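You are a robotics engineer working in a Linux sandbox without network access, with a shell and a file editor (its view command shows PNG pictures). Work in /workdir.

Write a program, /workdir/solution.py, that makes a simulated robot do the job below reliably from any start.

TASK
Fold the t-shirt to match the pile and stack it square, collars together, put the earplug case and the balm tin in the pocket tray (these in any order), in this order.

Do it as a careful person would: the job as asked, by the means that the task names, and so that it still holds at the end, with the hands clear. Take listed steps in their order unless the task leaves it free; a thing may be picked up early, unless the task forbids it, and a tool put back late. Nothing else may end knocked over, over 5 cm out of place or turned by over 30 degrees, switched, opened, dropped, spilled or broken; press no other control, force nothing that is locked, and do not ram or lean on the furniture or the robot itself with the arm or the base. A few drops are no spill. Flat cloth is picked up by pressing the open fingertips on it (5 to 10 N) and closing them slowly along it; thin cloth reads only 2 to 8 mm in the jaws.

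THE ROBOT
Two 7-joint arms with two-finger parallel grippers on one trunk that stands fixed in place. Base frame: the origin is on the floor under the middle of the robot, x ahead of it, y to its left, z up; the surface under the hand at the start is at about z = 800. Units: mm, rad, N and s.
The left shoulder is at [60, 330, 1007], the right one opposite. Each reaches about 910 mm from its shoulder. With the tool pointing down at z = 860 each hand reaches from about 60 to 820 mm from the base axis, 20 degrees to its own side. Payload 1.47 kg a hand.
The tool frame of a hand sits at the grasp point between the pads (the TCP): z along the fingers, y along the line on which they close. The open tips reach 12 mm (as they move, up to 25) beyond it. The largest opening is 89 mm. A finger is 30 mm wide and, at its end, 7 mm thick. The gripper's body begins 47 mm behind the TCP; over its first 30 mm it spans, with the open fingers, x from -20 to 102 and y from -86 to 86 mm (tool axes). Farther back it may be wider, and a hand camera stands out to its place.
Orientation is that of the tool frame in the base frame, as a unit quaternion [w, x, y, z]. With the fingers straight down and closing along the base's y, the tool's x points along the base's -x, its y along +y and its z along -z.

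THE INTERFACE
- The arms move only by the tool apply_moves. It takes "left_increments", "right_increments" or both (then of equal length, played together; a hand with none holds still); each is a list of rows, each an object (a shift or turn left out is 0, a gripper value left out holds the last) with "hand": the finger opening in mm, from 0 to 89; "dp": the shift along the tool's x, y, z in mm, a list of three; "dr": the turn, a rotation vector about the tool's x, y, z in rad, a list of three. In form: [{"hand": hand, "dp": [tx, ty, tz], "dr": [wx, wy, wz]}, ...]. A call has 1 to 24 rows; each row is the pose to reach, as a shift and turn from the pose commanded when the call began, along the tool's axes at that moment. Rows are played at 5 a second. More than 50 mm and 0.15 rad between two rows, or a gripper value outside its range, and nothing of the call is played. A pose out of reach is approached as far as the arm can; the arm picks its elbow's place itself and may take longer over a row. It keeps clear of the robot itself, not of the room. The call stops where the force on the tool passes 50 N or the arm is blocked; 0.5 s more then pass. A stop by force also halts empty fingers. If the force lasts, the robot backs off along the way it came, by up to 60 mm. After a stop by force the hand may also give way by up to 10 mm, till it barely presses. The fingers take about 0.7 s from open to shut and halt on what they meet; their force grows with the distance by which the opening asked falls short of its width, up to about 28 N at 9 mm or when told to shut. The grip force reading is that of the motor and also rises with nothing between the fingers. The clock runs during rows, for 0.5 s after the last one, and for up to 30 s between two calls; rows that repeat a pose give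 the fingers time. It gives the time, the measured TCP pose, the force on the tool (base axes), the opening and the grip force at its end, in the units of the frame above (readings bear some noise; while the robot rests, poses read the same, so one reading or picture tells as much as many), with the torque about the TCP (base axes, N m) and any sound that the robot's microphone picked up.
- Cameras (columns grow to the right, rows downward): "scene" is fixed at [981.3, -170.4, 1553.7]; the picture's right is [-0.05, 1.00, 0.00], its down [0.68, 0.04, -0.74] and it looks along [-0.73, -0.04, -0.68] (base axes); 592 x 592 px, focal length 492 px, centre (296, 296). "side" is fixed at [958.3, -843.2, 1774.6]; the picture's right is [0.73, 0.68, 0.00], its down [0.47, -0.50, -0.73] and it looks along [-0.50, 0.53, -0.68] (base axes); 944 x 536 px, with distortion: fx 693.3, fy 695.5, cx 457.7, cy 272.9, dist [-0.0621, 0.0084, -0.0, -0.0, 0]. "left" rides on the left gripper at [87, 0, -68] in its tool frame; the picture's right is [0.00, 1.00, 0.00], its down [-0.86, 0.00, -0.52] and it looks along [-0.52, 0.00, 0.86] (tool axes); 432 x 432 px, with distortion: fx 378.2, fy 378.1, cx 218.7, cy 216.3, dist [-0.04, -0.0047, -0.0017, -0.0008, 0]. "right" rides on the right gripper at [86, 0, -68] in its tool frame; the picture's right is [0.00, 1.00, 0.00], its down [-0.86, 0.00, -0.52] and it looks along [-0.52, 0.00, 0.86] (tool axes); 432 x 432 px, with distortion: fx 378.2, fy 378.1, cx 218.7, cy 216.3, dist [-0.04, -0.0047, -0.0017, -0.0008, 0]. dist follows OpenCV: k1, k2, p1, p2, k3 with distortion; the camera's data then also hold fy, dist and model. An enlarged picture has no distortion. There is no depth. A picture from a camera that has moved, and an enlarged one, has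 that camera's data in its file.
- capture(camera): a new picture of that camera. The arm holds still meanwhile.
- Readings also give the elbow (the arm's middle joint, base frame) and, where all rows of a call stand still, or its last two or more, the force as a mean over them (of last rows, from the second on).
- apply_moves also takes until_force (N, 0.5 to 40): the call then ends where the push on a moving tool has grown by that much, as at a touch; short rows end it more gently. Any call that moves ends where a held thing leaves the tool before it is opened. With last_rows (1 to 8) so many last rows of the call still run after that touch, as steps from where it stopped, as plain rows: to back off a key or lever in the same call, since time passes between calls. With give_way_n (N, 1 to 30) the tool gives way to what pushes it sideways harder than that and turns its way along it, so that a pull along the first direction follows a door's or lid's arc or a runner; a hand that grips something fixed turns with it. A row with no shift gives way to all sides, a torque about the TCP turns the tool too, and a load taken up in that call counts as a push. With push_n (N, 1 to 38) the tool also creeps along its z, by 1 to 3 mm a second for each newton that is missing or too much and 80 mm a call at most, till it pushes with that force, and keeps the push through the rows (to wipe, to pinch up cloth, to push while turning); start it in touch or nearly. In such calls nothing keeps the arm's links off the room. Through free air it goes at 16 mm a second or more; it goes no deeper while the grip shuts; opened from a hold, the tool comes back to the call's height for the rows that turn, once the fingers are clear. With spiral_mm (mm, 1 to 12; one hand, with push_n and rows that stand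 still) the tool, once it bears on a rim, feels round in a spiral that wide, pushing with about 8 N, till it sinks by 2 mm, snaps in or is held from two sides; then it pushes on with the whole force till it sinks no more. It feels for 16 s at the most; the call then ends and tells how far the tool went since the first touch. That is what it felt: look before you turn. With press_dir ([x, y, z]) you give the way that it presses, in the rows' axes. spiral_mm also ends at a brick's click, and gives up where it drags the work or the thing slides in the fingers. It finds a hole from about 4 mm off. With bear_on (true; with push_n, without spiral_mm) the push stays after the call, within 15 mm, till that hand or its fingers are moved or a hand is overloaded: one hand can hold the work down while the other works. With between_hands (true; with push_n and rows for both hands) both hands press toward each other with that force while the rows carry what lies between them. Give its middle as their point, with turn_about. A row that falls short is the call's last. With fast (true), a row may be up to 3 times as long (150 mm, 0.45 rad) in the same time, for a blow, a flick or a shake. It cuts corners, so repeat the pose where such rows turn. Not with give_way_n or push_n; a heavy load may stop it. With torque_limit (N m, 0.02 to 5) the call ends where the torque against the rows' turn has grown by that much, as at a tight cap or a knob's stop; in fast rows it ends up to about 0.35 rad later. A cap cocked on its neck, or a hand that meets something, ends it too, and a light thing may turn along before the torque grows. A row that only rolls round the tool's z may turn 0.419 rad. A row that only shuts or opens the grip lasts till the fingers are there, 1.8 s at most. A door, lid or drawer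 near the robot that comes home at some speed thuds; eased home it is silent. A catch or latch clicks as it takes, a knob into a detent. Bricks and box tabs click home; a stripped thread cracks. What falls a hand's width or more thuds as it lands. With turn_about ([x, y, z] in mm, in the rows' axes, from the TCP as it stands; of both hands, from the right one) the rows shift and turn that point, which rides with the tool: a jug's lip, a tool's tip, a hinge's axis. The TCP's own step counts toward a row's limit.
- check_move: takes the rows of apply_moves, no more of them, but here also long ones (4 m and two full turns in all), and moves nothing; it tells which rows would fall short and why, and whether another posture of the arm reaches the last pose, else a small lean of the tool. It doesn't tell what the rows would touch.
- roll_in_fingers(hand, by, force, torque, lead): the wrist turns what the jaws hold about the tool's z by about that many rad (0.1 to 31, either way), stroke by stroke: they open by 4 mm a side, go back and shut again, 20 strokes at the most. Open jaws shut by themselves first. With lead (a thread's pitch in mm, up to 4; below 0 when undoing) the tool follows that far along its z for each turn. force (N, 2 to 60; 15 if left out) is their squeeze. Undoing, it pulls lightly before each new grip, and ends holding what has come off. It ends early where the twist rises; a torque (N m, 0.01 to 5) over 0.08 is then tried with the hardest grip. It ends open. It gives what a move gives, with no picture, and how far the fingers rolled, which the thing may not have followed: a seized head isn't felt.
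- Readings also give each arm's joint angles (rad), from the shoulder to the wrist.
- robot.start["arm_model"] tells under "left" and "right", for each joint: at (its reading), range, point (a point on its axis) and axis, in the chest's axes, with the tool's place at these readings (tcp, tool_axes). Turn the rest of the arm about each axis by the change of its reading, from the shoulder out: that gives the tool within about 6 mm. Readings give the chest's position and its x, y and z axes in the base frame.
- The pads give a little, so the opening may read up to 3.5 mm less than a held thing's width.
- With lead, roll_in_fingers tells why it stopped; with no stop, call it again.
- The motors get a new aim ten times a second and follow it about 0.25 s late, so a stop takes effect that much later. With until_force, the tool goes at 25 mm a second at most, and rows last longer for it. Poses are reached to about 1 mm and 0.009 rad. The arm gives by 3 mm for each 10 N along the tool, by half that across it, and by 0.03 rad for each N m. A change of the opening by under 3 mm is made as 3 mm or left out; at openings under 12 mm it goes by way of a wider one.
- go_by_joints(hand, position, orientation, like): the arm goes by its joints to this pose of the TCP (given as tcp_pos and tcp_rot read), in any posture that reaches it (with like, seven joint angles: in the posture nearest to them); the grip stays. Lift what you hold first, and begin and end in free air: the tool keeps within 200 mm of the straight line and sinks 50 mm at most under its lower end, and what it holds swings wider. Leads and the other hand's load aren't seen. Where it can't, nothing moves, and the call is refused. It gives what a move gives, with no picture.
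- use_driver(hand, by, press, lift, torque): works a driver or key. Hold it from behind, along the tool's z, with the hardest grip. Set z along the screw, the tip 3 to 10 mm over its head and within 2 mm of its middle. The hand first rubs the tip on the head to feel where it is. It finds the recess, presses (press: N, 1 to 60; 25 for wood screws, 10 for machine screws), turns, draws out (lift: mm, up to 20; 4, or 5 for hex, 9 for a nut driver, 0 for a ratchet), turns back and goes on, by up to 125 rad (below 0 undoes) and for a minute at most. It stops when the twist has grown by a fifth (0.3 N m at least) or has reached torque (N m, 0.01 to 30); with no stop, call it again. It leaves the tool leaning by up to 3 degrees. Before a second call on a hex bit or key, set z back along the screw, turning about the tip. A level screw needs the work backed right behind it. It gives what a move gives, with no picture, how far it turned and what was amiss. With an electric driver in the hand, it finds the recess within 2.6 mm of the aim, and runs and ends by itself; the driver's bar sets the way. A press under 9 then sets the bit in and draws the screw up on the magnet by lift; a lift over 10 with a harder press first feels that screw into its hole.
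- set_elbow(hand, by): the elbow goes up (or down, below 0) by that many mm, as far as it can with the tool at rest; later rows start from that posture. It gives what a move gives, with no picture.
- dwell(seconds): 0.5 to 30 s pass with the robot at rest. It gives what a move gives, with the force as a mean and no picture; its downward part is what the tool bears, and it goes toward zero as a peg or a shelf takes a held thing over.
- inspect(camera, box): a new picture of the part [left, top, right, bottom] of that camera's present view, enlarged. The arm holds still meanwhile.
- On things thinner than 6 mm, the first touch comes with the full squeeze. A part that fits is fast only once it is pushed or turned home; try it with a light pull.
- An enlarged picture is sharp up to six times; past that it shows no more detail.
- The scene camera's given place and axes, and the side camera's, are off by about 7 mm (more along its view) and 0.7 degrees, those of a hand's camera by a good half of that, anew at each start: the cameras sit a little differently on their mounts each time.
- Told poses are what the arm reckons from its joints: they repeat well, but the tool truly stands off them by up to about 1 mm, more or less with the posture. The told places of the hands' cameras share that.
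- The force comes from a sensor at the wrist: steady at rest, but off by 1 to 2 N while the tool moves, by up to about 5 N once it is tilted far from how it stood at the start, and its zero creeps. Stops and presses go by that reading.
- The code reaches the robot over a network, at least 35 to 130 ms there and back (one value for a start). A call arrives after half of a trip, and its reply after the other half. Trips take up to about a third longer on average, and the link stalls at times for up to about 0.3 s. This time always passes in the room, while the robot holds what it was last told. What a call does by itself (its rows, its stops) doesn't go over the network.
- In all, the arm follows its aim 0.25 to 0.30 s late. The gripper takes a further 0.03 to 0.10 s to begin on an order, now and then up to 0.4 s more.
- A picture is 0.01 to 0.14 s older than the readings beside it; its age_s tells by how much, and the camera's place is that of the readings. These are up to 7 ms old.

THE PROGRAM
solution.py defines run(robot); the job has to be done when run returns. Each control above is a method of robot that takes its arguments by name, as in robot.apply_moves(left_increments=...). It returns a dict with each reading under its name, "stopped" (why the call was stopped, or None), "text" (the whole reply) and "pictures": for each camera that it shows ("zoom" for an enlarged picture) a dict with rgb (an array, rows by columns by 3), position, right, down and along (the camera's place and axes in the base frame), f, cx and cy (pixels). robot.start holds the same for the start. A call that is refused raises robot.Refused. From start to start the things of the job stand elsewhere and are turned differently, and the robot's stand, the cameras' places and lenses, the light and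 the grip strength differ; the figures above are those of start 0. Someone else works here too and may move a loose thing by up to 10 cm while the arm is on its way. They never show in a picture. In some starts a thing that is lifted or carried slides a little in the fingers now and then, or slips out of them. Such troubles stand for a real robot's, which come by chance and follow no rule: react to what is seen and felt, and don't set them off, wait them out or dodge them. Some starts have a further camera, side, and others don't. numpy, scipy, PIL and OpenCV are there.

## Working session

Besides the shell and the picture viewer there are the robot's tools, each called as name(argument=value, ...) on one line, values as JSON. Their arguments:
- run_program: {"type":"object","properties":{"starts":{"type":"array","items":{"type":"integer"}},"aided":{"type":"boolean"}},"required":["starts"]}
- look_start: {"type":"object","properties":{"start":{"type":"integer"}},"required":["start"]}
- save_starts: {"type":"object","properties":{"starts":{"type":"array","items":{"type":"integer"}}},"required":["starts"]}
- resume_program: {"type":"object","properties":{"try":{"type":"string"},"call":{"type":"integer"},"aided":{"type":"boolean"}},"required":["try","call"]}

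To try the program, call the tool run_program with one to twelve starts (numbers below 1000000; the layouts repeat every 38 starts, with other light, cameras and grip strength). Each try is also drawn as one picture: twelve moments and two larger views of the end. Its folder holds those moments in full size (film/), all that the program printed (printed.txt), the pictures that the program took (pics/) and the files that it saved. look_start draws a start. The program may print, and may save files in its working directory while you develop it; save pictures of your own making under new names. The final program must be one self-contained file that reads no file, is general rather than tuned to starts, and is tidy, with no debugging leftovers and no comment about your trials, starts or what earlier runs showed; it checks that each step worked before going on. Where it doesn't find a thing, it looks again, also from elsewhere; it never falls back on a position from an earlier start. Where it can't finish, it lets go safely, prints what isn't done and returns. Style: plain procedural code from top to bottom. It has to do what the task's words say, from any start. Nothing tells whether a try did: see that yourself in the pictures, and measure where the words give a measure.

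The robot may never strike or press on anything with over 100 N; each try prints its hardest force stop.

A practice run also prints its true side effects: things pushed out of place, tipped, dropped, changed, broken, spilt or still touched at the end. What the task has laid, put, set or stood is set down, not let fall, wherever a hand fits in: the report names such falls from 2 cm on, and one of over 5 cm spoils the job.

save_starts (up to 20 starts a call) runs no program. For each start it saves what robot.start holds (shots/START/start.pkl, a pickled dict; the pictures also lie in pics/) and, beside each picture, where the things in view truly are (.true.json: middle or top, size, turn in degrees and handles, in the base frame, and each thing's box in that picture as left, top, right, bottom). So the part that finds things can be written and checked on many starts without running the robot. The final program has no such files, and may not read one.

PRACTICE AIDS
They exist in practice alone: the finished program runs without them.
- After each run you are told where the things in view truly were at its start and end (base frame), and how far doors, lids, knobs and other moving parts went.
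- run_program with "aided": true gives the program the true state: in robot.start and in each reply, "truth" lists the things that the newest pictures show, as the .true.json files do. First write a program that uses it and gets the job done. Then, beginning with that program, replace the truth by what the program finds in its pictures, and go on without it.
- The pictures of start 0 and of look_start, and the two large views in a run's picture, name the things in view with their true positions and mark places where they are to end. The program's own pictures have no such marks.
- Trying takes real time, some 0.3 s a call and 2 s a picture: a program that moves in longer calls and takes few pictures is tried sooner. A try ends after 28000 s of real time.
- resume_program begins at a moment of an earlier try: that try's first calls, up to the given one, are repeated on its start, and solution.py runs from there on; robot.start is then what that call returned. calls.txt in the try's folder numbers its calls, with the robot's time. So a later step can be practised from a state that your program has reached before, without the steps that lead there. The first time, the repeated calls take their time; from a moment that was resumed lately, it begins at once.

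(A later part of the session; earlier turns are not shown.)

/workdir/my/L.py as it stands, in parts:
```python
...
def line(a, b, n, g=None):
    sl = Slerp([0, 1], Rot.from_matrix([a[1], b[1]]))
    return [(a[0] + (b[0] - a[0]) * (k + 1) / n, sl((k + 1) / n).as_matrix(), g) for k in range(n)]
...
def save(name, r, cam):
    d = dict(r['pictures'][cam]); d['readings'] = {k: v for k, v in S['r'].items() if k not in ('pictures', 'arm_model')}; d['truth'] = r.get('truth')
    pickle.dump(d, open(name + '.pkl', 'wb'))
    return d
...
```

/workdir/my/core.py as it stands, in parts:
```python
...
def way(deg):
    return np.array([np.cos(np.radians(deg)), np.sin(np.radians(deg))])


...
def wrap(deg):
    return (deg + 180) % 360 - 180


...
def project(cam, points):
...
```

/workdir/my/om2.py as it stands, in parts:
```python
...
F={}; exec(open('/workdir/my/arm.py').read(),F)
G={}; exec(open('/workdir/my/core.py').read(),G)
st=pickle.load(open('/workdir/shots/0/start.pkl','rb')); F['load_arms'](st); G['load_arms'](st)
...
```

```bash
cd /workdir; cat > my/pk.py <<'E'
# pk.py out cols glob-tag run... : plan views in the true pile's frame with the pile's outline
import sys,glob,pickle,os,re
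exec(open('/workdir/my/core.py').read())
from PIL import Image
out,cols,pat,z=sys.argv[1],int(sys.argv[2]),sys.argv[3],float(sys.argv[4]); W=float(os.environ.get('W',200)); ims=[]
for run in sys.argv[5:]:
    fs=sorted(glob.glob(f'{run}/{pat}.pkl')); allf=sorted(glob.glob(f'{run}/p*.pkl'))
    if not fs: continue
    f=fs[int(os.environ.get('I',0))]; pile=None
    for g in allf:
        if g>f and pile and 'home' in g: break
        t=sorted([(x['centre'][2],x['centre'][:2],x['yaw']) for x in pickle.load(open(g,'rb'))['truth'] or [] if 'folded' in x['name']])
        if t and t[-1][0]>822: pile=(np.array(t[-1][1]),wrap(t[-1][2]+90))
        if g>=f and 'home' in f: break
    c=pickle.load(open(f,'rb')); res=float(os.environ.get('RES',1.05))
    s,t=np.meshgrid(np.arange(240,-240,-res),np.arange(W,-W,-res),indexing='ij')
    G=pile[0]+s[...,None]*way(pile[1])+t[...,None]*way(pile[1]+90)
    im=cv2.remap(c['rgb'],project(c,np.dstack([G,np.full_like(s,z)])).astype(np.float32),None,cv2.INTER_CUBIC)
    im=np.clip(255*(im/max(np.percentile(im,97),1))**0.8,0,255).astype(np.uint8)
    P=lambda s,t:(int((W-t)/res),int((240-s)/res))
    for a in (-1,1):
        for b in (-1,1):
            cv2.line(im,P(186*a,143*b),P(156*a,143*b),(255,0,0),1); cv2.line(im,P(186*a,143*b),P(186*a,113*b),(255,0,0),1)
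        cv2.line(im,P(15,143*a),P(-15,143*a),(255,0,0),1); cv2.line(im,P(186*a,15),P(186*a,-15),(255,0,0),1)
    cv2.putText(im,run.split('start')[1],(3,15),0,0.6,(255,255,0),2); ims.append(im)
while len(ims)%cols: ims.append(ims[0]*0)
Image.fromarray(np.vstack([np.hstack(ims[i:i+cols]) for i in range(0,len(ims),cols)])).save(out)
E
python3 my/pk.py my/v.png 4 'p*_jfold_right' 850 runs/018_start{77,78,80,81,82,83,84,85,86,87,103}; tail -3 runs/018_start76/log.txt | cut -c1-250; for k in 77 78 80 81 82 83 84 85 86 87 103; do echo "-- $k"; grep -h "TOP emb\|HANG\|^\[[0-9 .]*\] top\|rel pile \[" runs/018_start$k/log.txt | grep -v "B truth" | sed 's/array//g; s/np.float64//g; s/\[[0-9]* [0-9.]*\] *//; s/[()]//g; s/  */ /g; s/\.\([],]\)/\1/g' | cut -c1-170; done
```

```text
[154 54.5]     l[ 330.  480. 1150.] F[-0.  0.  0.] g88.7 r[ 452. -240. 1263.] F[-0. -0. -0.] g88.7 
[156 54.5] pile vision None err None
[156 54.5] TROUBLE the pile is not in sight
-- 77
rel pile [[ 87, 138], [ 40, -225], [ 6, -288], [ 66, 198], [157, -61]] corners [[ 37, -339], [ 59, 236], [-185, 190], [-191, -281]]
TOP emblem [-13, -52], -0.8
top 350 far 290
HANG [[108, 121, 475], [ 72, 163, 207], [37, 61, 90], [ 57, 139, 401]] gaps 4.4 5.2
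rel pile [[100, 33], [ 64, -25], [ 32, -14], [ 52, -37], [164, -2]] corners [[ 149, -135], [138, 152], [-184, 127], [-177, -145]]
TOP emblem [2, 0], 0.0
-- 78
rel pile [[ 60, 148], [ 20, -255], [ 18, -291], [ 54, 175], [174, -73]] corners [[ 55, -341], [ 98, 177], [-189, 172], [-200, -290]]
TOP emblem [ 1, -66], -1.2
top 364 far 261
HANG [[ 95, 122, 491], [100, 125, 211], [ 55, 101, 95], [ 51, 142, 403]] gaps 4.8 7.5
rel pile [[78, 59], [ 98, -76], [47, 13], [ 42, -21], [169, 11]] corners [[ 148, -144], [134, 158], [-193, 140], [-185, -127]]
TOP emblem [ 8, 10], 3.6
-- 80
rel pile [[ 53, 142], [ -6, -218], [ -30, -295], [ 27, 174], [162, -80]] corners [[ 69, 200], [-188, 180], [-204, -286], [ 53, -320]]
TOP emblem [ -5, -66], -2.3
top 358 far 282
HANG [[ 63, 64, 404], [ 39, 114, 133], [ 4, 5, 28], [ 39, 96, 339]] gaps 6.0 4.3
rel pile [[58, 36], [28, -2], [-3, 10], [ 34, -17], [156, -8]] corners [[134, 154], [-190, 140], [-182, -161], [ 129, -139]]
TOP emblem [-4, 6], -2.6
-- 81
rel pile [[ 58, 167], [ 42, -223], [ -41, -302], [ 71, 204], [162, -91]] corners [[ 48, -332], [ 84, 212], [-181, 182], [-191, -289]]
TOP emblem [ -4, -73], -3.8
top 359 far 266
HANG [[ 51, 102, 447], [ 69, 148, 222], [33, 57, 90], [ 60, 145, 397]] gaps 4.8 4.8
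rel pile [[47, 9], [ 38, -40], [ 27, -12], [ 45, -28], [160, -8]] corners [[177, -84], [147, 153], [-199, 131], [-166, -169]]
TOP emblem [4, 4], -0.3
-- 82
rel pile [[ 54, 161], [ 46, -263], [ -27, -297], [ 64, 167], [166, -79]] corners [[ 65, -312], [ 72, 193], [-193, 173], [-197, -289]]
TOP emblem [ 1, -66], -0.5
top 364 far 261
HANG [[ 77, 47, 403], [ 18, 127, 146], [ 7, -16, 27], [ 56, 74, 330]] gaps 4.5 4.8
rel pile [[62, 31], [12, 6], [-7, -3], [ 47, -18], [159, -15]] corners [[170, -89], [135, 147], [-190, 136], [-187, -170]]
TOP emblem [-2, 6], -1.6
-- 83
rel pile [[ 82, 125], [ 66, -264], [ 13, -297], [ 51, 175], [157, -60]] corners [[ 46, -339], [ 57, 224], [-187, 176], [-195, -285]]
TOP emblem [ -8, -59], 0.2
top 355 far 270
HANG [[-237, 96, 257], [-94, 95, 86], [31, 54, 90], [ 54, 118, 395]] gaps 3.6 5.5
rel pile [[-240, -129], [-95, 11], [ 24, -13], [ 46, -35], [160, -4]] corners [[ 158, -111], [137, 153], [-198, 129], [-200, -190]]
TOP emblem [2, 1], 0.8
-- 84
rel pile [[ 73, 145], [ 56, -224], [ 2, -282], [ 15, 217], [164, -73]] corners [[ 44, -337], [ 64, 226], [-184, 184], [-194, -283]]
TOP emblem [ -4, -56], -1.1
top 359 far 281
HANG [[ 93, 114, 478], [ 89, 117, 211], [14, 55, 96], [ 49, 132, 416]] gaps 6.7 4.8
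rel pile [[81, 40], [ 66, -73], [ 1, -20], [38, -4], [159, -6]] corners [[ 132, -149], [138, 163], [-189, 144], [-197, -146]]
TOP emblem [-3, 5], -1.0
-- 85
rel pile [[ 74, 141], [ 71, -249], [ 2, -300], [ 17, 224], [171, -85]] corners [[ 52, -345], [ 88, 182], [-186, 185], [-203, -288]]
TOP emblem [ 4, -71], -3.2
top 368 far 242
HANG [[ 73, 114, 460], [ 50, 167, 218], [34, 83, 89], [ 25, 168, 418]] gaps 2.8 5.2
rel pile [[53, 20], [ 50, -36], [20, 16], [ 5, -14], [144, -18]] corners [[ 100, -146], [136, 139], [-201, 125], [-182, -141]]
TOP emblem [4, 7], -0.5
-- 86
rel pile [[ 85, 143], [ 34, -227], [ -3, -297], [ 50, 172], [157, -67]] corners [[ 36, -346], [ 63, 217], [-190, 177], [-193, -291]]
TOP emblem [-12, -56], 0.1
top 351 far 299
HANG [[-214, 111, 260], [-74, 86, 102], [12, 64, 81], [ 44, 126, 411]] gaps 3.7 3.7
rel pile [[-206, -99], [-85, -14], [-1, 3], [ 44, -24], [152, -8]] corners [[ 134, -144], [140, 144], [-194, 126], [-241, -174]]
TOP emblem [-8, -6], -0.7
-- 87
rel pile [[ 51, 139], [ 54, -220], [ -9, -274], [ 58, 177], [160, -84]] corners [[ 48, -322], [ 81, 194], [-184, 181], [-191, -283]]
TOP emblem [ -4, -65], -3.0
top 359 far 251
HANG [[ 78, 101, 459], [106, 106, 230], [24, 47, 93], [ 56, 122, 430]] gaps 4.3 5.9
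rel pile [[68, 56], [ 79, -92], [ 9, -36], [46, 17], [159, -9]] corners [[ 125, -149], [130, 158], [-190, 141], [-134, -190]]
TOP emblem [-4, 5], -0.6
-- 103
rel pile [[ 83, 160], [ 68, -220], [ -20, -291], [ 61, 200], [161, -78]] corners [[ 46, -328], [ 57, 234], [-180, 186], [-199, -280]]
TOP emblem [ -6, -59], -2.1
top 356 far 269
HANG [[ 83, 122, 460], [ 41, 179, 223], [30, 78, 87], [ 58, 144, 405]] gaps 4.4 4.8
rel pile [[61, 23], [ 46, -17], [25, -1], [ 47, -33], [160, -10]] corners [[175, -87], [144, 146], [-179, 141], [-166, -162]]
TOP emblem [-0, 4], -0.8
```

View /workdir/my/v.png

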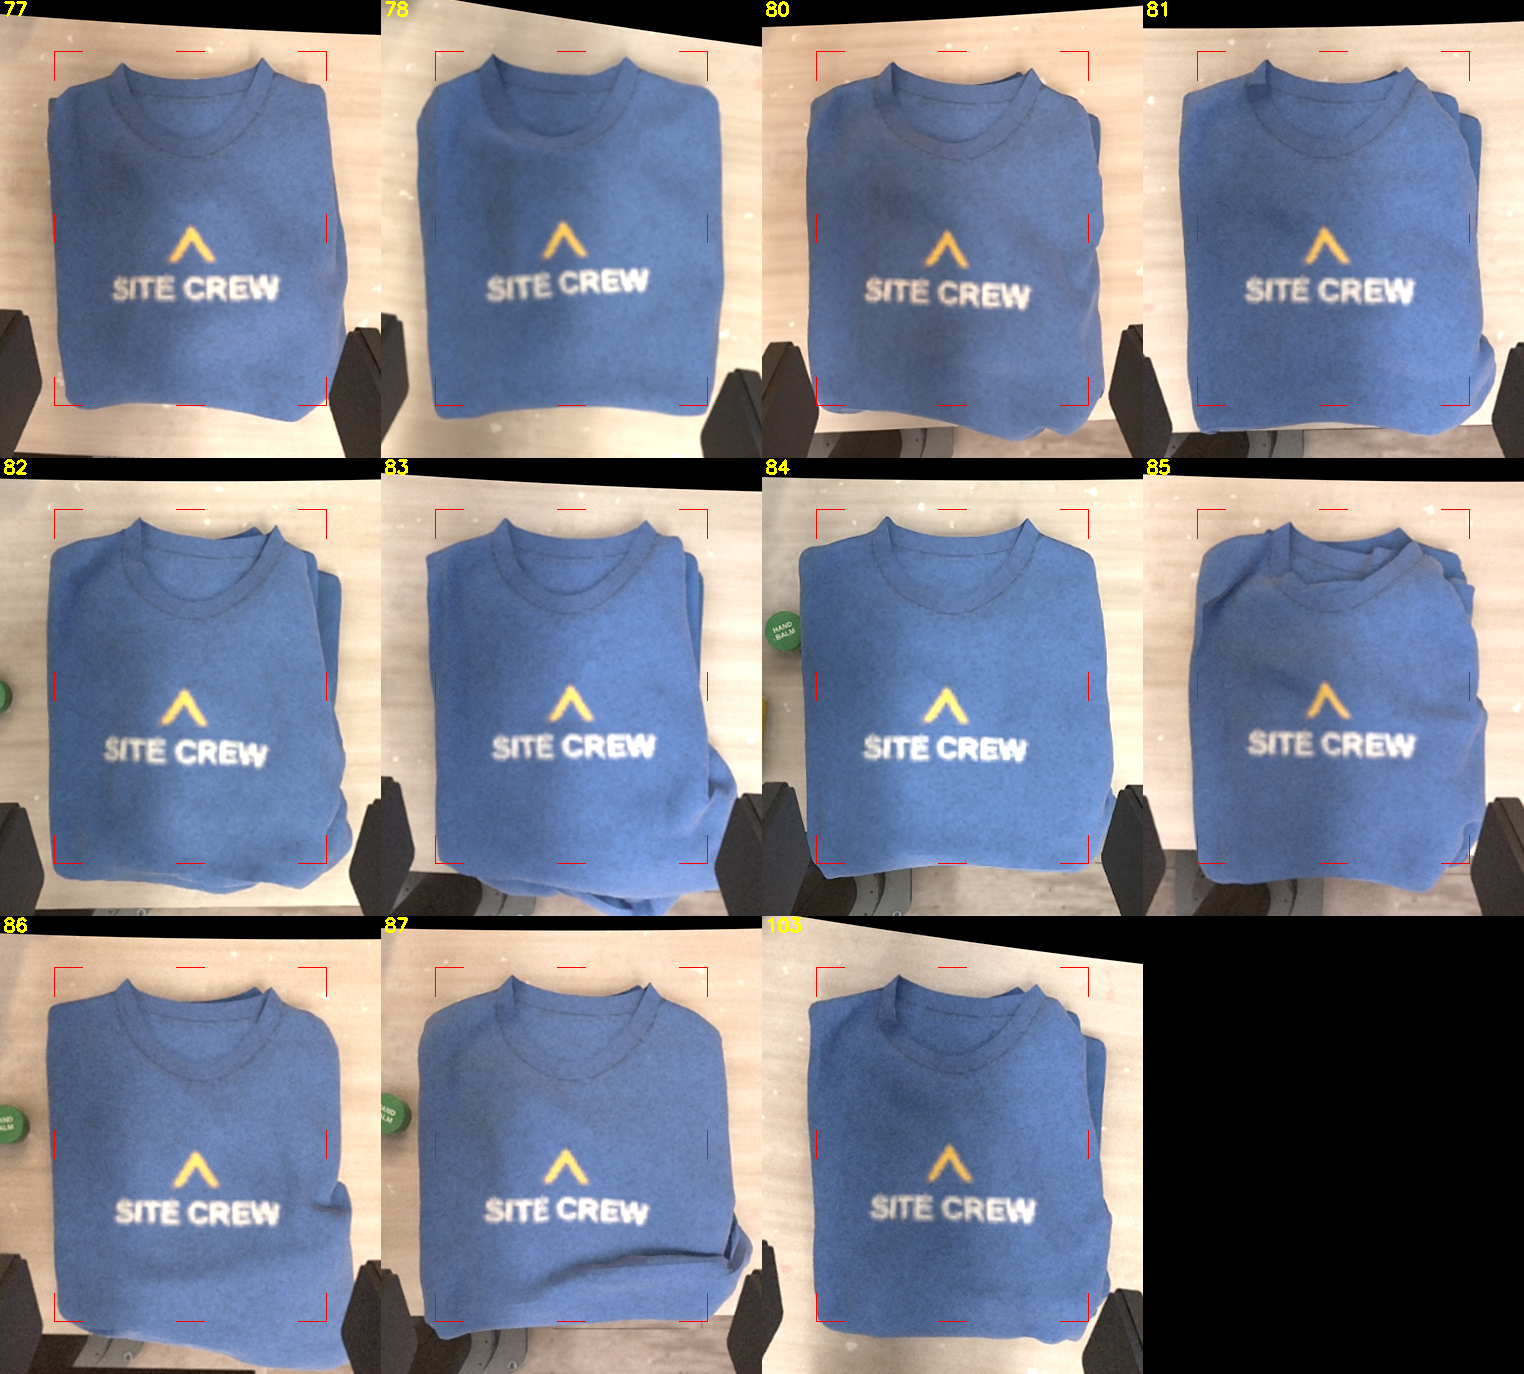

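```bash
cd /workdir; wc -l my/*.py; cat my/core.py
```

```text
   162 my/L.py
    15 my/airv.py
    26 my/arm.py
   414 my/core.py
    41 my/dev.py
    20 my/e1.py
    46 my/e2.py
    82 my/e3.py
   192 my/e4.py
    36 my/e5.py
    32 my/e6.py
   292 my/e7.py
   330 my/f1.py
   346 my/f2.py
    40 my/fit.py
    27 my/fit2.py
    79 my/kin.py
    83 my/lib0.py
    11 my/mm.py
    81 my/mock.py
    25 my/montage.py
    15 my/om.py
    16 my/om2.py
    27 my/pk.py
    20 my/pv.py
    32 my/stubs.py
     9 my/t1.py
    14 my/t2.py
    12 my/t3.py
    33 my/t4.py
    22 my/t5.py
    16 my/t6.py
   136 my/things.py
    15 my/truths.py
    11 my/vis.py
  2758 total
import cv2
import numpy as np
from scipy.spatial.transform import Rotation, Slerp

HANDS = ('left', 'right')
S = {}            # the robot, its latest readings and the commanded poses
TABLE = 800.0
REACH = 628.0     # how far from its shoulder a wrist is let go


class Trouble(Exception):
    """A step did not work out."""


# ---------------------------------------------------------------- geometry

def way(deg):
    return np.array([np.cos(np.radians(deg)), np.sin(np.radians(deg))])


def heading(v):
    return np.degrees(np.arctan2(v[1], v[0]))


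def wrap(deg):
    return (deg + 180) % 360 - 180


def on(pose, s, t):
    """The point s ahead of a pose (xy, heading) and t to its left."""
    return pose[0] + s * way(pose[1]) + t * way(pose[1] + 90)


def within(pose, xy):
    return (xy - pose[0]) @ np.array([way(pose[1]), way(pose[1] + 90)]).T


def at(xy, z):
    return np.array([xy[0], xy[1], z], float)


def spin(axis, deg):
    axis = np.asarray(axis, float)
    return cv2.Rodrigues(axis / np.linalg.norm(axis) * np.radians(deg))[0]


def tool(yaw, pitch=0.0):
    """Fingers down with the camera on the side `yaw`; `pitch` leans them toward that side."""
    return spin([0, 0, 1], yaw) @ spin([0, 1, 0], -pitch) @ np.diag([1.0, -1.0, -1.0])


def angle_between(A, B):
    return Rotation.from_matrix(A.T @ B).magnitude()


def tip(gap):
    """How far the fingertips stand beyond the TCP."""
    return np.sqrt(55 ** 2 - (gap / 2 - 9) ** 2) - 30


# ---------------------------------------------------------------- the arms

def load_arms(start):
    C, c = np.array(start['chest axes']).T, np.array(start['chest position'])
    S['arm'] = {}
    for h, m in start['arm_model'].items():
        axes = np.array(m['axis']) @ C.T
        S['arm'][h] = dict(q=np.array(m['at']), limits=np.array(m['range']),
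                           points=np.array(m['point']) @ C.T + c,
                           axes=axes / np.linalg.norm(axes, axis=1)[:, None],
                           p=C @ m['tcp'] + c, R=C @ np.array(m['tool_axes']).T)


def shoulder(h):
    return np.array([60.0, 330.0 if h == 'left' else -330.0, 1007.0])


def forward(h, q):
    m, R, t, points, axes = S['arm'][h], np.eye(3), np.zeros(3), [], []
    for i in range(7):
        points.append(R @ m['points'][i] + t)
        axes.append(R @ m['axes'][i])
        turn = cv2.Rodrigues(m['axes'][i] * (q[i] - m['q'][i]))[0]
        t, R = t + R @ (m['points'][i] - turn @ m['points'][i]), R @ turn
    return R @ m['p'] + t, R @ m['R'], np.array(points), np.array(axes)


def plain_posture(h, p, R, out):
    """Joint angles for a pose, with the wrist unwound and the elbow up or swung out by `out` rad."""
    limits, found = S['arm'][h]['limits'], []
    azimuth = np.radians(heading(p - 247 * R[:, 2] - shoulder(h))) * (-1 if h == 'left' else 1)
    for roll in (0, -2, 2):
        rest = np.array([azimuth - out, 0.2 + 0.4 * abs(out), out, 1.4, 0, 1.5, roll])
        q = rest.copy()
        for k in range(60):
            pq, Rq, points, axes = forward(h, q)
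            error = np.r_[(p - pq) / 300, Rotation.from_matrix(R @ Rq.T).as_rotvec()]
            J = np.r_[np.cross(axes, pq - points).T / 300, axes.T]
            inverse = J.T @ np.linalg.inv(J @ J.T + 2e-3 * np.eye(6))
            dq = inverse @ error + (0.3 * (np.eye(7) - inverse @ J) @ (rest - q) if k < 45 else 0)
            q = np.clip(q + dq * min(1, 0.4 / (np.abs(dq).max() + 1e-9)), limits[:, 0] + 0.05, limits[:, 1] - 0.05)
        found.append((1000 * np.abs(error).max() + 0.2 * abs(q[6]) + abs(q[2] - out) + abs(q[4]), q.tolist()))
    return min(found)[1]


def stretch(h, p, R):
    """Distance of the wrist from the shoulder that a pose needs."""
    w = np.asarray(p) - 247 * R[:, 2] - shoulder(h)
    along = w @ R[:, 2]
    return np.hypot(along, np.sqrt(max(w @ w - along ** 2, 0)) - 76)


def lean(h, p, R):
    """R, leaned outward by as much as it takes to reach p."""
    if stretch(h, p, R) <= REACH:
        return R
    out = np.asarray(p) - shoulder(h)
    axis = np.cross(R[:, 2], out)
    low, high = 0.0, max(np.degrees(np.arccos(R[:, 2] @ out / np.linalg.norm(out))) - 17, 0.0)
    for _ in range(10):
        mid = (low + high) / 2
        low, high = (low, mid) if stretch(h, p, spin(axis, mid) @ R) <= REACH else (mid, high)
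    return spin(axis, high) @ R


def note(reply, resync=False):
    """Keep a reply's readings; follow them where the arm is not where it was sent."""
    S['now'] = reply
    for h in HANDS:
        p, q = np.array(reply[h + '_tcp_pos'], float), reply[h + '_tcp_rot']
        R = Rotation.from_quat([q[1], q[2], q[3], q[0]]).as_matrix()
        if resync or np.linalg.norm(S[h][0] - p) > 9 or angle_between(S[h][1], R) > 0.06:
            S[h] = (p, R)
    return reply


def gap(h):
    return S['now'][h + '_finger_gap']


def force(h):
    return np.array(S['now'][h + '_force'], float)


def between(a, b, t):
    return a[0] + (b[0] - a[0]) * t, Slerp([0, 1], Rotation.from_matrix([a[1], b[1]]))(t).as_matrix()


def rows_needed(a, b, step, turn):
    return max(1, int(np.ceil(max(np.linalg.norm(b[0] - a[0]) / step, angle_between(a[1], b[1]) / turn))))


def play(paths, **options):
    """Send paths (hand: list of (position, rotation, opening)), adding rows where a step is too long."""
    count, k = len(next(iter(paths.values()))), 0
    while k < count:
        rows, last = {h: [] for h in paths}, {h: S[h] for h in paths}
        for _ in range(24):
            n = max(rows_needed(last[h], paths[h][k], 49, 0.147) for h in paths)
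            for h, path in paths.items():
                last[h] = between(last[h], path[k], 1 / n)
                row = {'dp': (S[h][1].T @ (last[h][0] - S[h][0])).tolist(),
                       'dr': Rotation.from_matrix(S[h][1].T @ last[h][1]).as_rotvec().tolist()}
                if path[k][2] is not None:
                    row['hand'] = float(path[k][2])
                rows[h].append(row)
            k += n == 1
            if k == count:
                break
        reply = S['robot'].apply_moves(**{h + '_increments': rows[h] for h in paths}, **options)
        S.update(last)
        note(reply, bool(reply['stopped']))
        trace(reply)
        if reply['stopped']:
            break
        if any(np.linalg.norm(S[h][0] - last[h][0]) > 25 for h in paths) and 'push_n' not in options:
            reply['stopped'] = 'a pose is out of reach'
            break
    return reply


def route(step=45, **hands):
    """Rows through waypoints (position, rotation[, opening]); None keeps what was there."""
    hands = {h: w if isinstance(w, list) else [w] for h, w in hands.items()}
    here, paths = {h: S[h] for h in hands}, {h: [] for h in hands}
    for k in range(max(map(len, hands.values()))):
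        goal = {}
        for h, waypoints in hands.items():
            p, R, opening = (*waypoints[min(k, len(waypoints) - 1)], None)[:3]
            p = here[h][0] if p is None else np.array(p, float)
            goal[h] = (p, lean(h, p, here[h][1] if R is None else R), opening)
        n = max(rows_needed(here[h], goal[h], step, 0.135) for h in hands)
        for h in hands:
            for i in range(n):
                p, R = between(here[h], goal[h], (i + 1) / n)
                paths[h].append((p, lean(h, p, R), goal[h][2]))
            here[h] = goal[h]
    return paths


def eased(paths):
    """The paths averaged over a second, which is how long hanging cloth takes to swing to and fro."""
    out = {}
    for h, path in paths.items():
        path = [(*S[h], None)] * 4 + path + path[-1:] * 4
        points = [np.mean([row[0] for row in path[k - 2:k + 3]], axis=0) for k in range(2, len(path) - 2)]
        out[h] = [(p, lean(h, p, row[1]), row[2]) for p, row in zip(points, path[2:])]
    return out


def move(step=45, **hands):
    """A move of empty hands; one that is cut short is taken up once more."""
    paths = route(step, **hands)
    reply = play(paths)
    if reply['stopped'] and 'force' not in reply['stopped']:
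        reply = play(route(step, **{h: path[-1] for h, path in paths.items()}))
    return reply


def carry(step=45, ease=False, **hands):
    """A move that has to run to its end."""
    paths = route(step, **hands)
    reply = play(eased(paths) if ease else paths)
    if reply['stopped']:
        raise Trouble(reply['stopped'])


def swing_to(h, p, R, out=0.0):
    """Go to a pose by the joints, into a known posture."""
    p = np.array(p, float)
    R = lean(h, p, R)
    x, y, z, w = Rotation.from_matrix(R).as_quat()
    for _ in range(2):
        try:
            return note(S['robot'].go_by_joints(hand=h, position=p.tolist(), orientation=[w, x, y, z],
                                                like=plain_posture(h, p, R, out)), True)
        except S['robot'].Refused as e:
            log('refused', e)
            move(**{h: (p, None)})
    return move(**{h: (p, R)})


def closing(pose, opening, steps=4):
    """Rows that shut the jaws slowly while the fingertips stay at their depth."""
    p, R = pose
    gaps = list(np.linspace(opening, 0, steps + 1)[1:]) + [0, 0]
    return [(p - R[:, 2] * (tip(g) - tip(opening)) + R[:, 0] * 0.6 * (-1) ** k, R, g) for k, g in enumerate(gaps)]


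def fingers_on(xy, z, R, opening):
    """Where the TCP is when the fingertips touch the height z at xy."""
    return at(xy, z + 15 * abs(R[2, 0]) + (opening / 2 + 7) * abs(R[2, 1])) - R[:, 2] * tip(opening)


def pinch(opening=60, press=8, elbow=0.7, **spots):
    """Pinch up flat cloth; spots are hand=(xy, height of the cloth, yaw, least pitch)."""
    pose = {}
    for h, (xy, z, yaw, least) in sorted(spots.items(), reverse=True):
        for pitch in range(least, 62, 2) if least >= 0 else range(least, -62, -2):
            R = tool(yaw, pitch)
            pose[h] = (fingers_on(xy, z, R, opening), R)
            if stretch(h, *pose[h]) <= REACH:
                break
        log('pinch', h, xy, z, 'yaw %.0f pitch %.0f' % (yaw, pitch))
        if len(spots) == 2:
            swing_to(h, at(xy + ([0, 140] if h == 'left' else [-20, -100]), 1080), R, elbow if h == 'right' else 0.7)
    carry(**{h: [(p + [0, 0, 55], R, opening), (p + [0, 0, 22], R)] for h, (p, R) in pose.items()})
    free = {h: force(h)[2] for h in pose}
    carry(12, **pose)
    for _ in range(4):
        missing = {h: press - (force(h)[2] - free[h]) for h in pose}
        log('missing', missing)
        pose = {h: (p - [0, 0, np.clip(0.35 * missing[h], -6, 3)], R) for h, (p, R) in pose.items()}
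        if max(missing.values()) < press - 2.5:
            break
        carry(**pose)
    play({h: [(*pose[h], None)] + closing(pose[h], opening) for h in pose})
    for h in pose:
        if gap(h) < 1.0:
            raise Trouble('the pinch took no cloth')


def let_go(*hands, opening=45, back=70):
    """Open the jaws and draw the fingers off the cloth."""
    paths = {}
    for h in hands:
        p, R = S[h]
        points = [p + [0, 0, 1 + k] for k in range(3)] + [p - R[:, 2] * back * t + [0, 0, 3 + 20 * t] for t in (0.25, 0.6, 1)]
        paths[h] = [(q, lean(h, q, R), opening) for q in points]
    play(paths)


# ---------------------------------------------------------------- pictures

CELL = 2.0
GRID = np.stack(np.meshgrid(np.arange(50, 1150, CELL), np.arange(-1200, 450, CELL), indexing='ij'), -1)


def project(cam, points):
    d = np.asarray(points, float) - cam['position']
    depth = np.maximum(d @ cam['along'], 1e-3)
    x, y = d @ cam['right'] / depth, d @ cam['down'] / depth
    if cam.get('dist') is not None:
        k1, k2, p1, p2, k3 = cam['dist']
        r = np.minimum(x * x + y * y, 1.5)
        s = 1 + r * (k1 + r * (k2 + r * k3))
        x, y = x * s + 2 * p1 * x * y + p2 * (r + 2 * x * x), y * s + p1 * (r + 2 * y * y) + 2 * p2 * x * y
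    return np.stack([cam['f'] * x + cam['cx'] - 0.5, cam.get('fy', cam['f']) * y + cam['cy'] - 0.5], -1)


def rays(cam, pixels):
    K = np.array([[cam['f'], 0, cam['cx'] - 0.5], [0, cam.get('fy', cam['f']), cam['cy'] - 0.5], [0, 0, 1]])
    dist = np.array(cam['dist'] if cam.get('dist') is not None else [0.0] * 5, float)
    xy = cv2.undistortPoints(np.asarray(pixels, float).reshape(-1, 1, 2), K, dist).reshape(-1, 2)
    return xy[:, :1] * cam['right'] + xy[:, 1:] * cam['down'] + cam['along']


def ground(cam, pixel, z):
    ray = rays(cam, pixel)[0]
    return (cam['position'] + ray * (z - cam['position'][2]) / ray[2])[:2]


def triangulate(cams, pixels):
    """The point that the pixels show, and by how many pixels they disagree."""
    A, b = np.zeros((3, 3)), np.zeros(3)
    for cam, pixel in zip(cams, pixels):
        ray = rays(cam, pixel)[0]
        across = np.eye(3) - np.outer(ray, ray) / (ray @ ray)
        A, b = A + across, b + across @ cam['position']
    point = np.linalg.lstsq(A, b, rcond=None)[0]
    return point, max(np.linalg.norm(project(cam, point) - pixel) for cam, pixel in zip(cams, pixels))


def is_blue(rgb):
    r, g, b = np.moveaxis(rgb.astype(np.float32), -1, 0)
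    return (b - r > 0.06 * (b + r) + 2) & (b > g)


def unhidden(cam):
    """The pixels of a hand camera that the open fingers leave free."""
    free = np.ones(cam['rgb'].shape[:2], np.uint8)
    free[:3] = free[-3:] = free[:, :3] = free[:, -3:] = 0
    finger = np.array([[0, 268], [48, 268], [104, 345], [92, 432], [0, 432]])
    cv2.fillPoly(free, [finger, finger * [-1, 1] + [432, 0]], 0)
    return free


def look_down(xy, height=640, yaw=None, h='right'):
    """A picture from straight above xy, or from as near to that as the arm gets."""
    out = np.asarray(xy) - shoulder(h)[:2]
    yaw = np.clip(heading(out), -60, 60) if yaw is None else yaw
    for short in range(0, 500, 20):
        R = tool(yaw, 31 + np.degrees(np.arctan2(short, height)))
        p = at(xy - short * way(yaw), TABLE + height) - R @ [87, 0, -68]
        if stretch(h, p, R) <= REACH:
            break
    move(**{h: (p, R, 89)})
    if np.abs(np.array(S['now'][h + '_joint angles']) - plain_posture(h, p, R, 0)).max() > 0.7:
        swing_to(h, p, R)
    return photo(h)


def plan_view(cams, z):
    """The pictures laid on the plane at height z: colours, and 1 for cloth, 0 for none, -1 for unseen."""
    points = np.dstack([GRID, np.full(GRID.shape[:2], z)])
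    rgb, best = np.zeros(points.shape, np.uint8), np.full(GRID.shape[:2], np.inf)
    for cam in cams:
        uv = project(cam, points).astype(np.float32)
        off = np.linalg.norm(GRID - cam['position'][:2], axis=-1)
        use = (cv2.remap(unhidden(cam), uv, None, cv2.INTER_NEAREST) > 0) & (off < best)
        rgb[use] = cv2.remap(cam['rgb'], uv, None, cv2.INTER_LINEAR)[use]
        best[use] = off[use]
    cloth = cv2.morphologyEx(is_blue(cv2.blur(rgb, (3, 3))).astype(np.uint8), cv2.MORPH_OPEN, np.ones((3, 3), np.uint8))
    for outline in cv2.findContours(cloth, cv2.RETR_LIST, cv2.CHAIN_APPROX_SIMPLE)[0]:
        if cv2.contourArea(outline) * CELL ** 2 < 12000:
            cv2.drawContours(cloth, [outline], -1, 1, -1)
    return rgb, np.where(np.isfinite(best), cloth.astype(np.int8), -1)


def sample(view, xy):
    i = np.clip(np.rint((xy - GRID[0, 0]) / CELL).astype(int), 0, np.array(GRID.shape[:2]) - 1)
    return view[i[..., 0], i[..., 1]]


def rim(cloth, origin, outward, across, near, far):
    """For each offset `across` (to the left of `outward`): how far out the cloth ends, or nan."""
    steps = np.arange(near, far, 1.0)
    seen = sample(cloth, origin + across[:, None, None] * way(outward + 90) + steps[None, :, None] * way(outward))
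    end = np.argmax(seen != 1, axis=1)
    return np.where((end > 0) & (seen[np.arange(len(across)), end] == 0), steps[end] - 0.5, np.nan)


def edge(cloth, origin, outward, span, near, far):
    """The straight edge that ends the cloth that way: a point on it, its normal and the share that fits."""
    across = np.linspace(*span, 31)
    depth = rim(cloth, origin, outward, across, near, far)
    best = np.zeros(len(across), bool)
    for i in range(len(across)):
        for j in range(i + 6, len(across)):
            slope = (depth[j] - depth[i]) / (across[j] - across[i])
            fits = np.abs(depth[i] + slope * (across - across[i]) - depth) < 4
            if abs(slope) < 0.45 and fits.sum() > best.sum():
                best = fits
    if best.sum() < 6:
        raise Trouble('an edge of the cloth is not in sight')
    slope, offset = np.polyfit(across[best], depth[best], 1)
    middle = across[best].mean()
    point = origin + middle * way(outward + 90) + (offset + slope * middle) * way(outward)
    return point, outward - np.degrees(np.arctan(slope)), best.mean()


def meet(a, b):
    normals = np.array([way(a[1]), way(b[1])])
    return np.linalg.solve(normals, [normals[0] @ a[0], normals[1] @ b[0]])
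```

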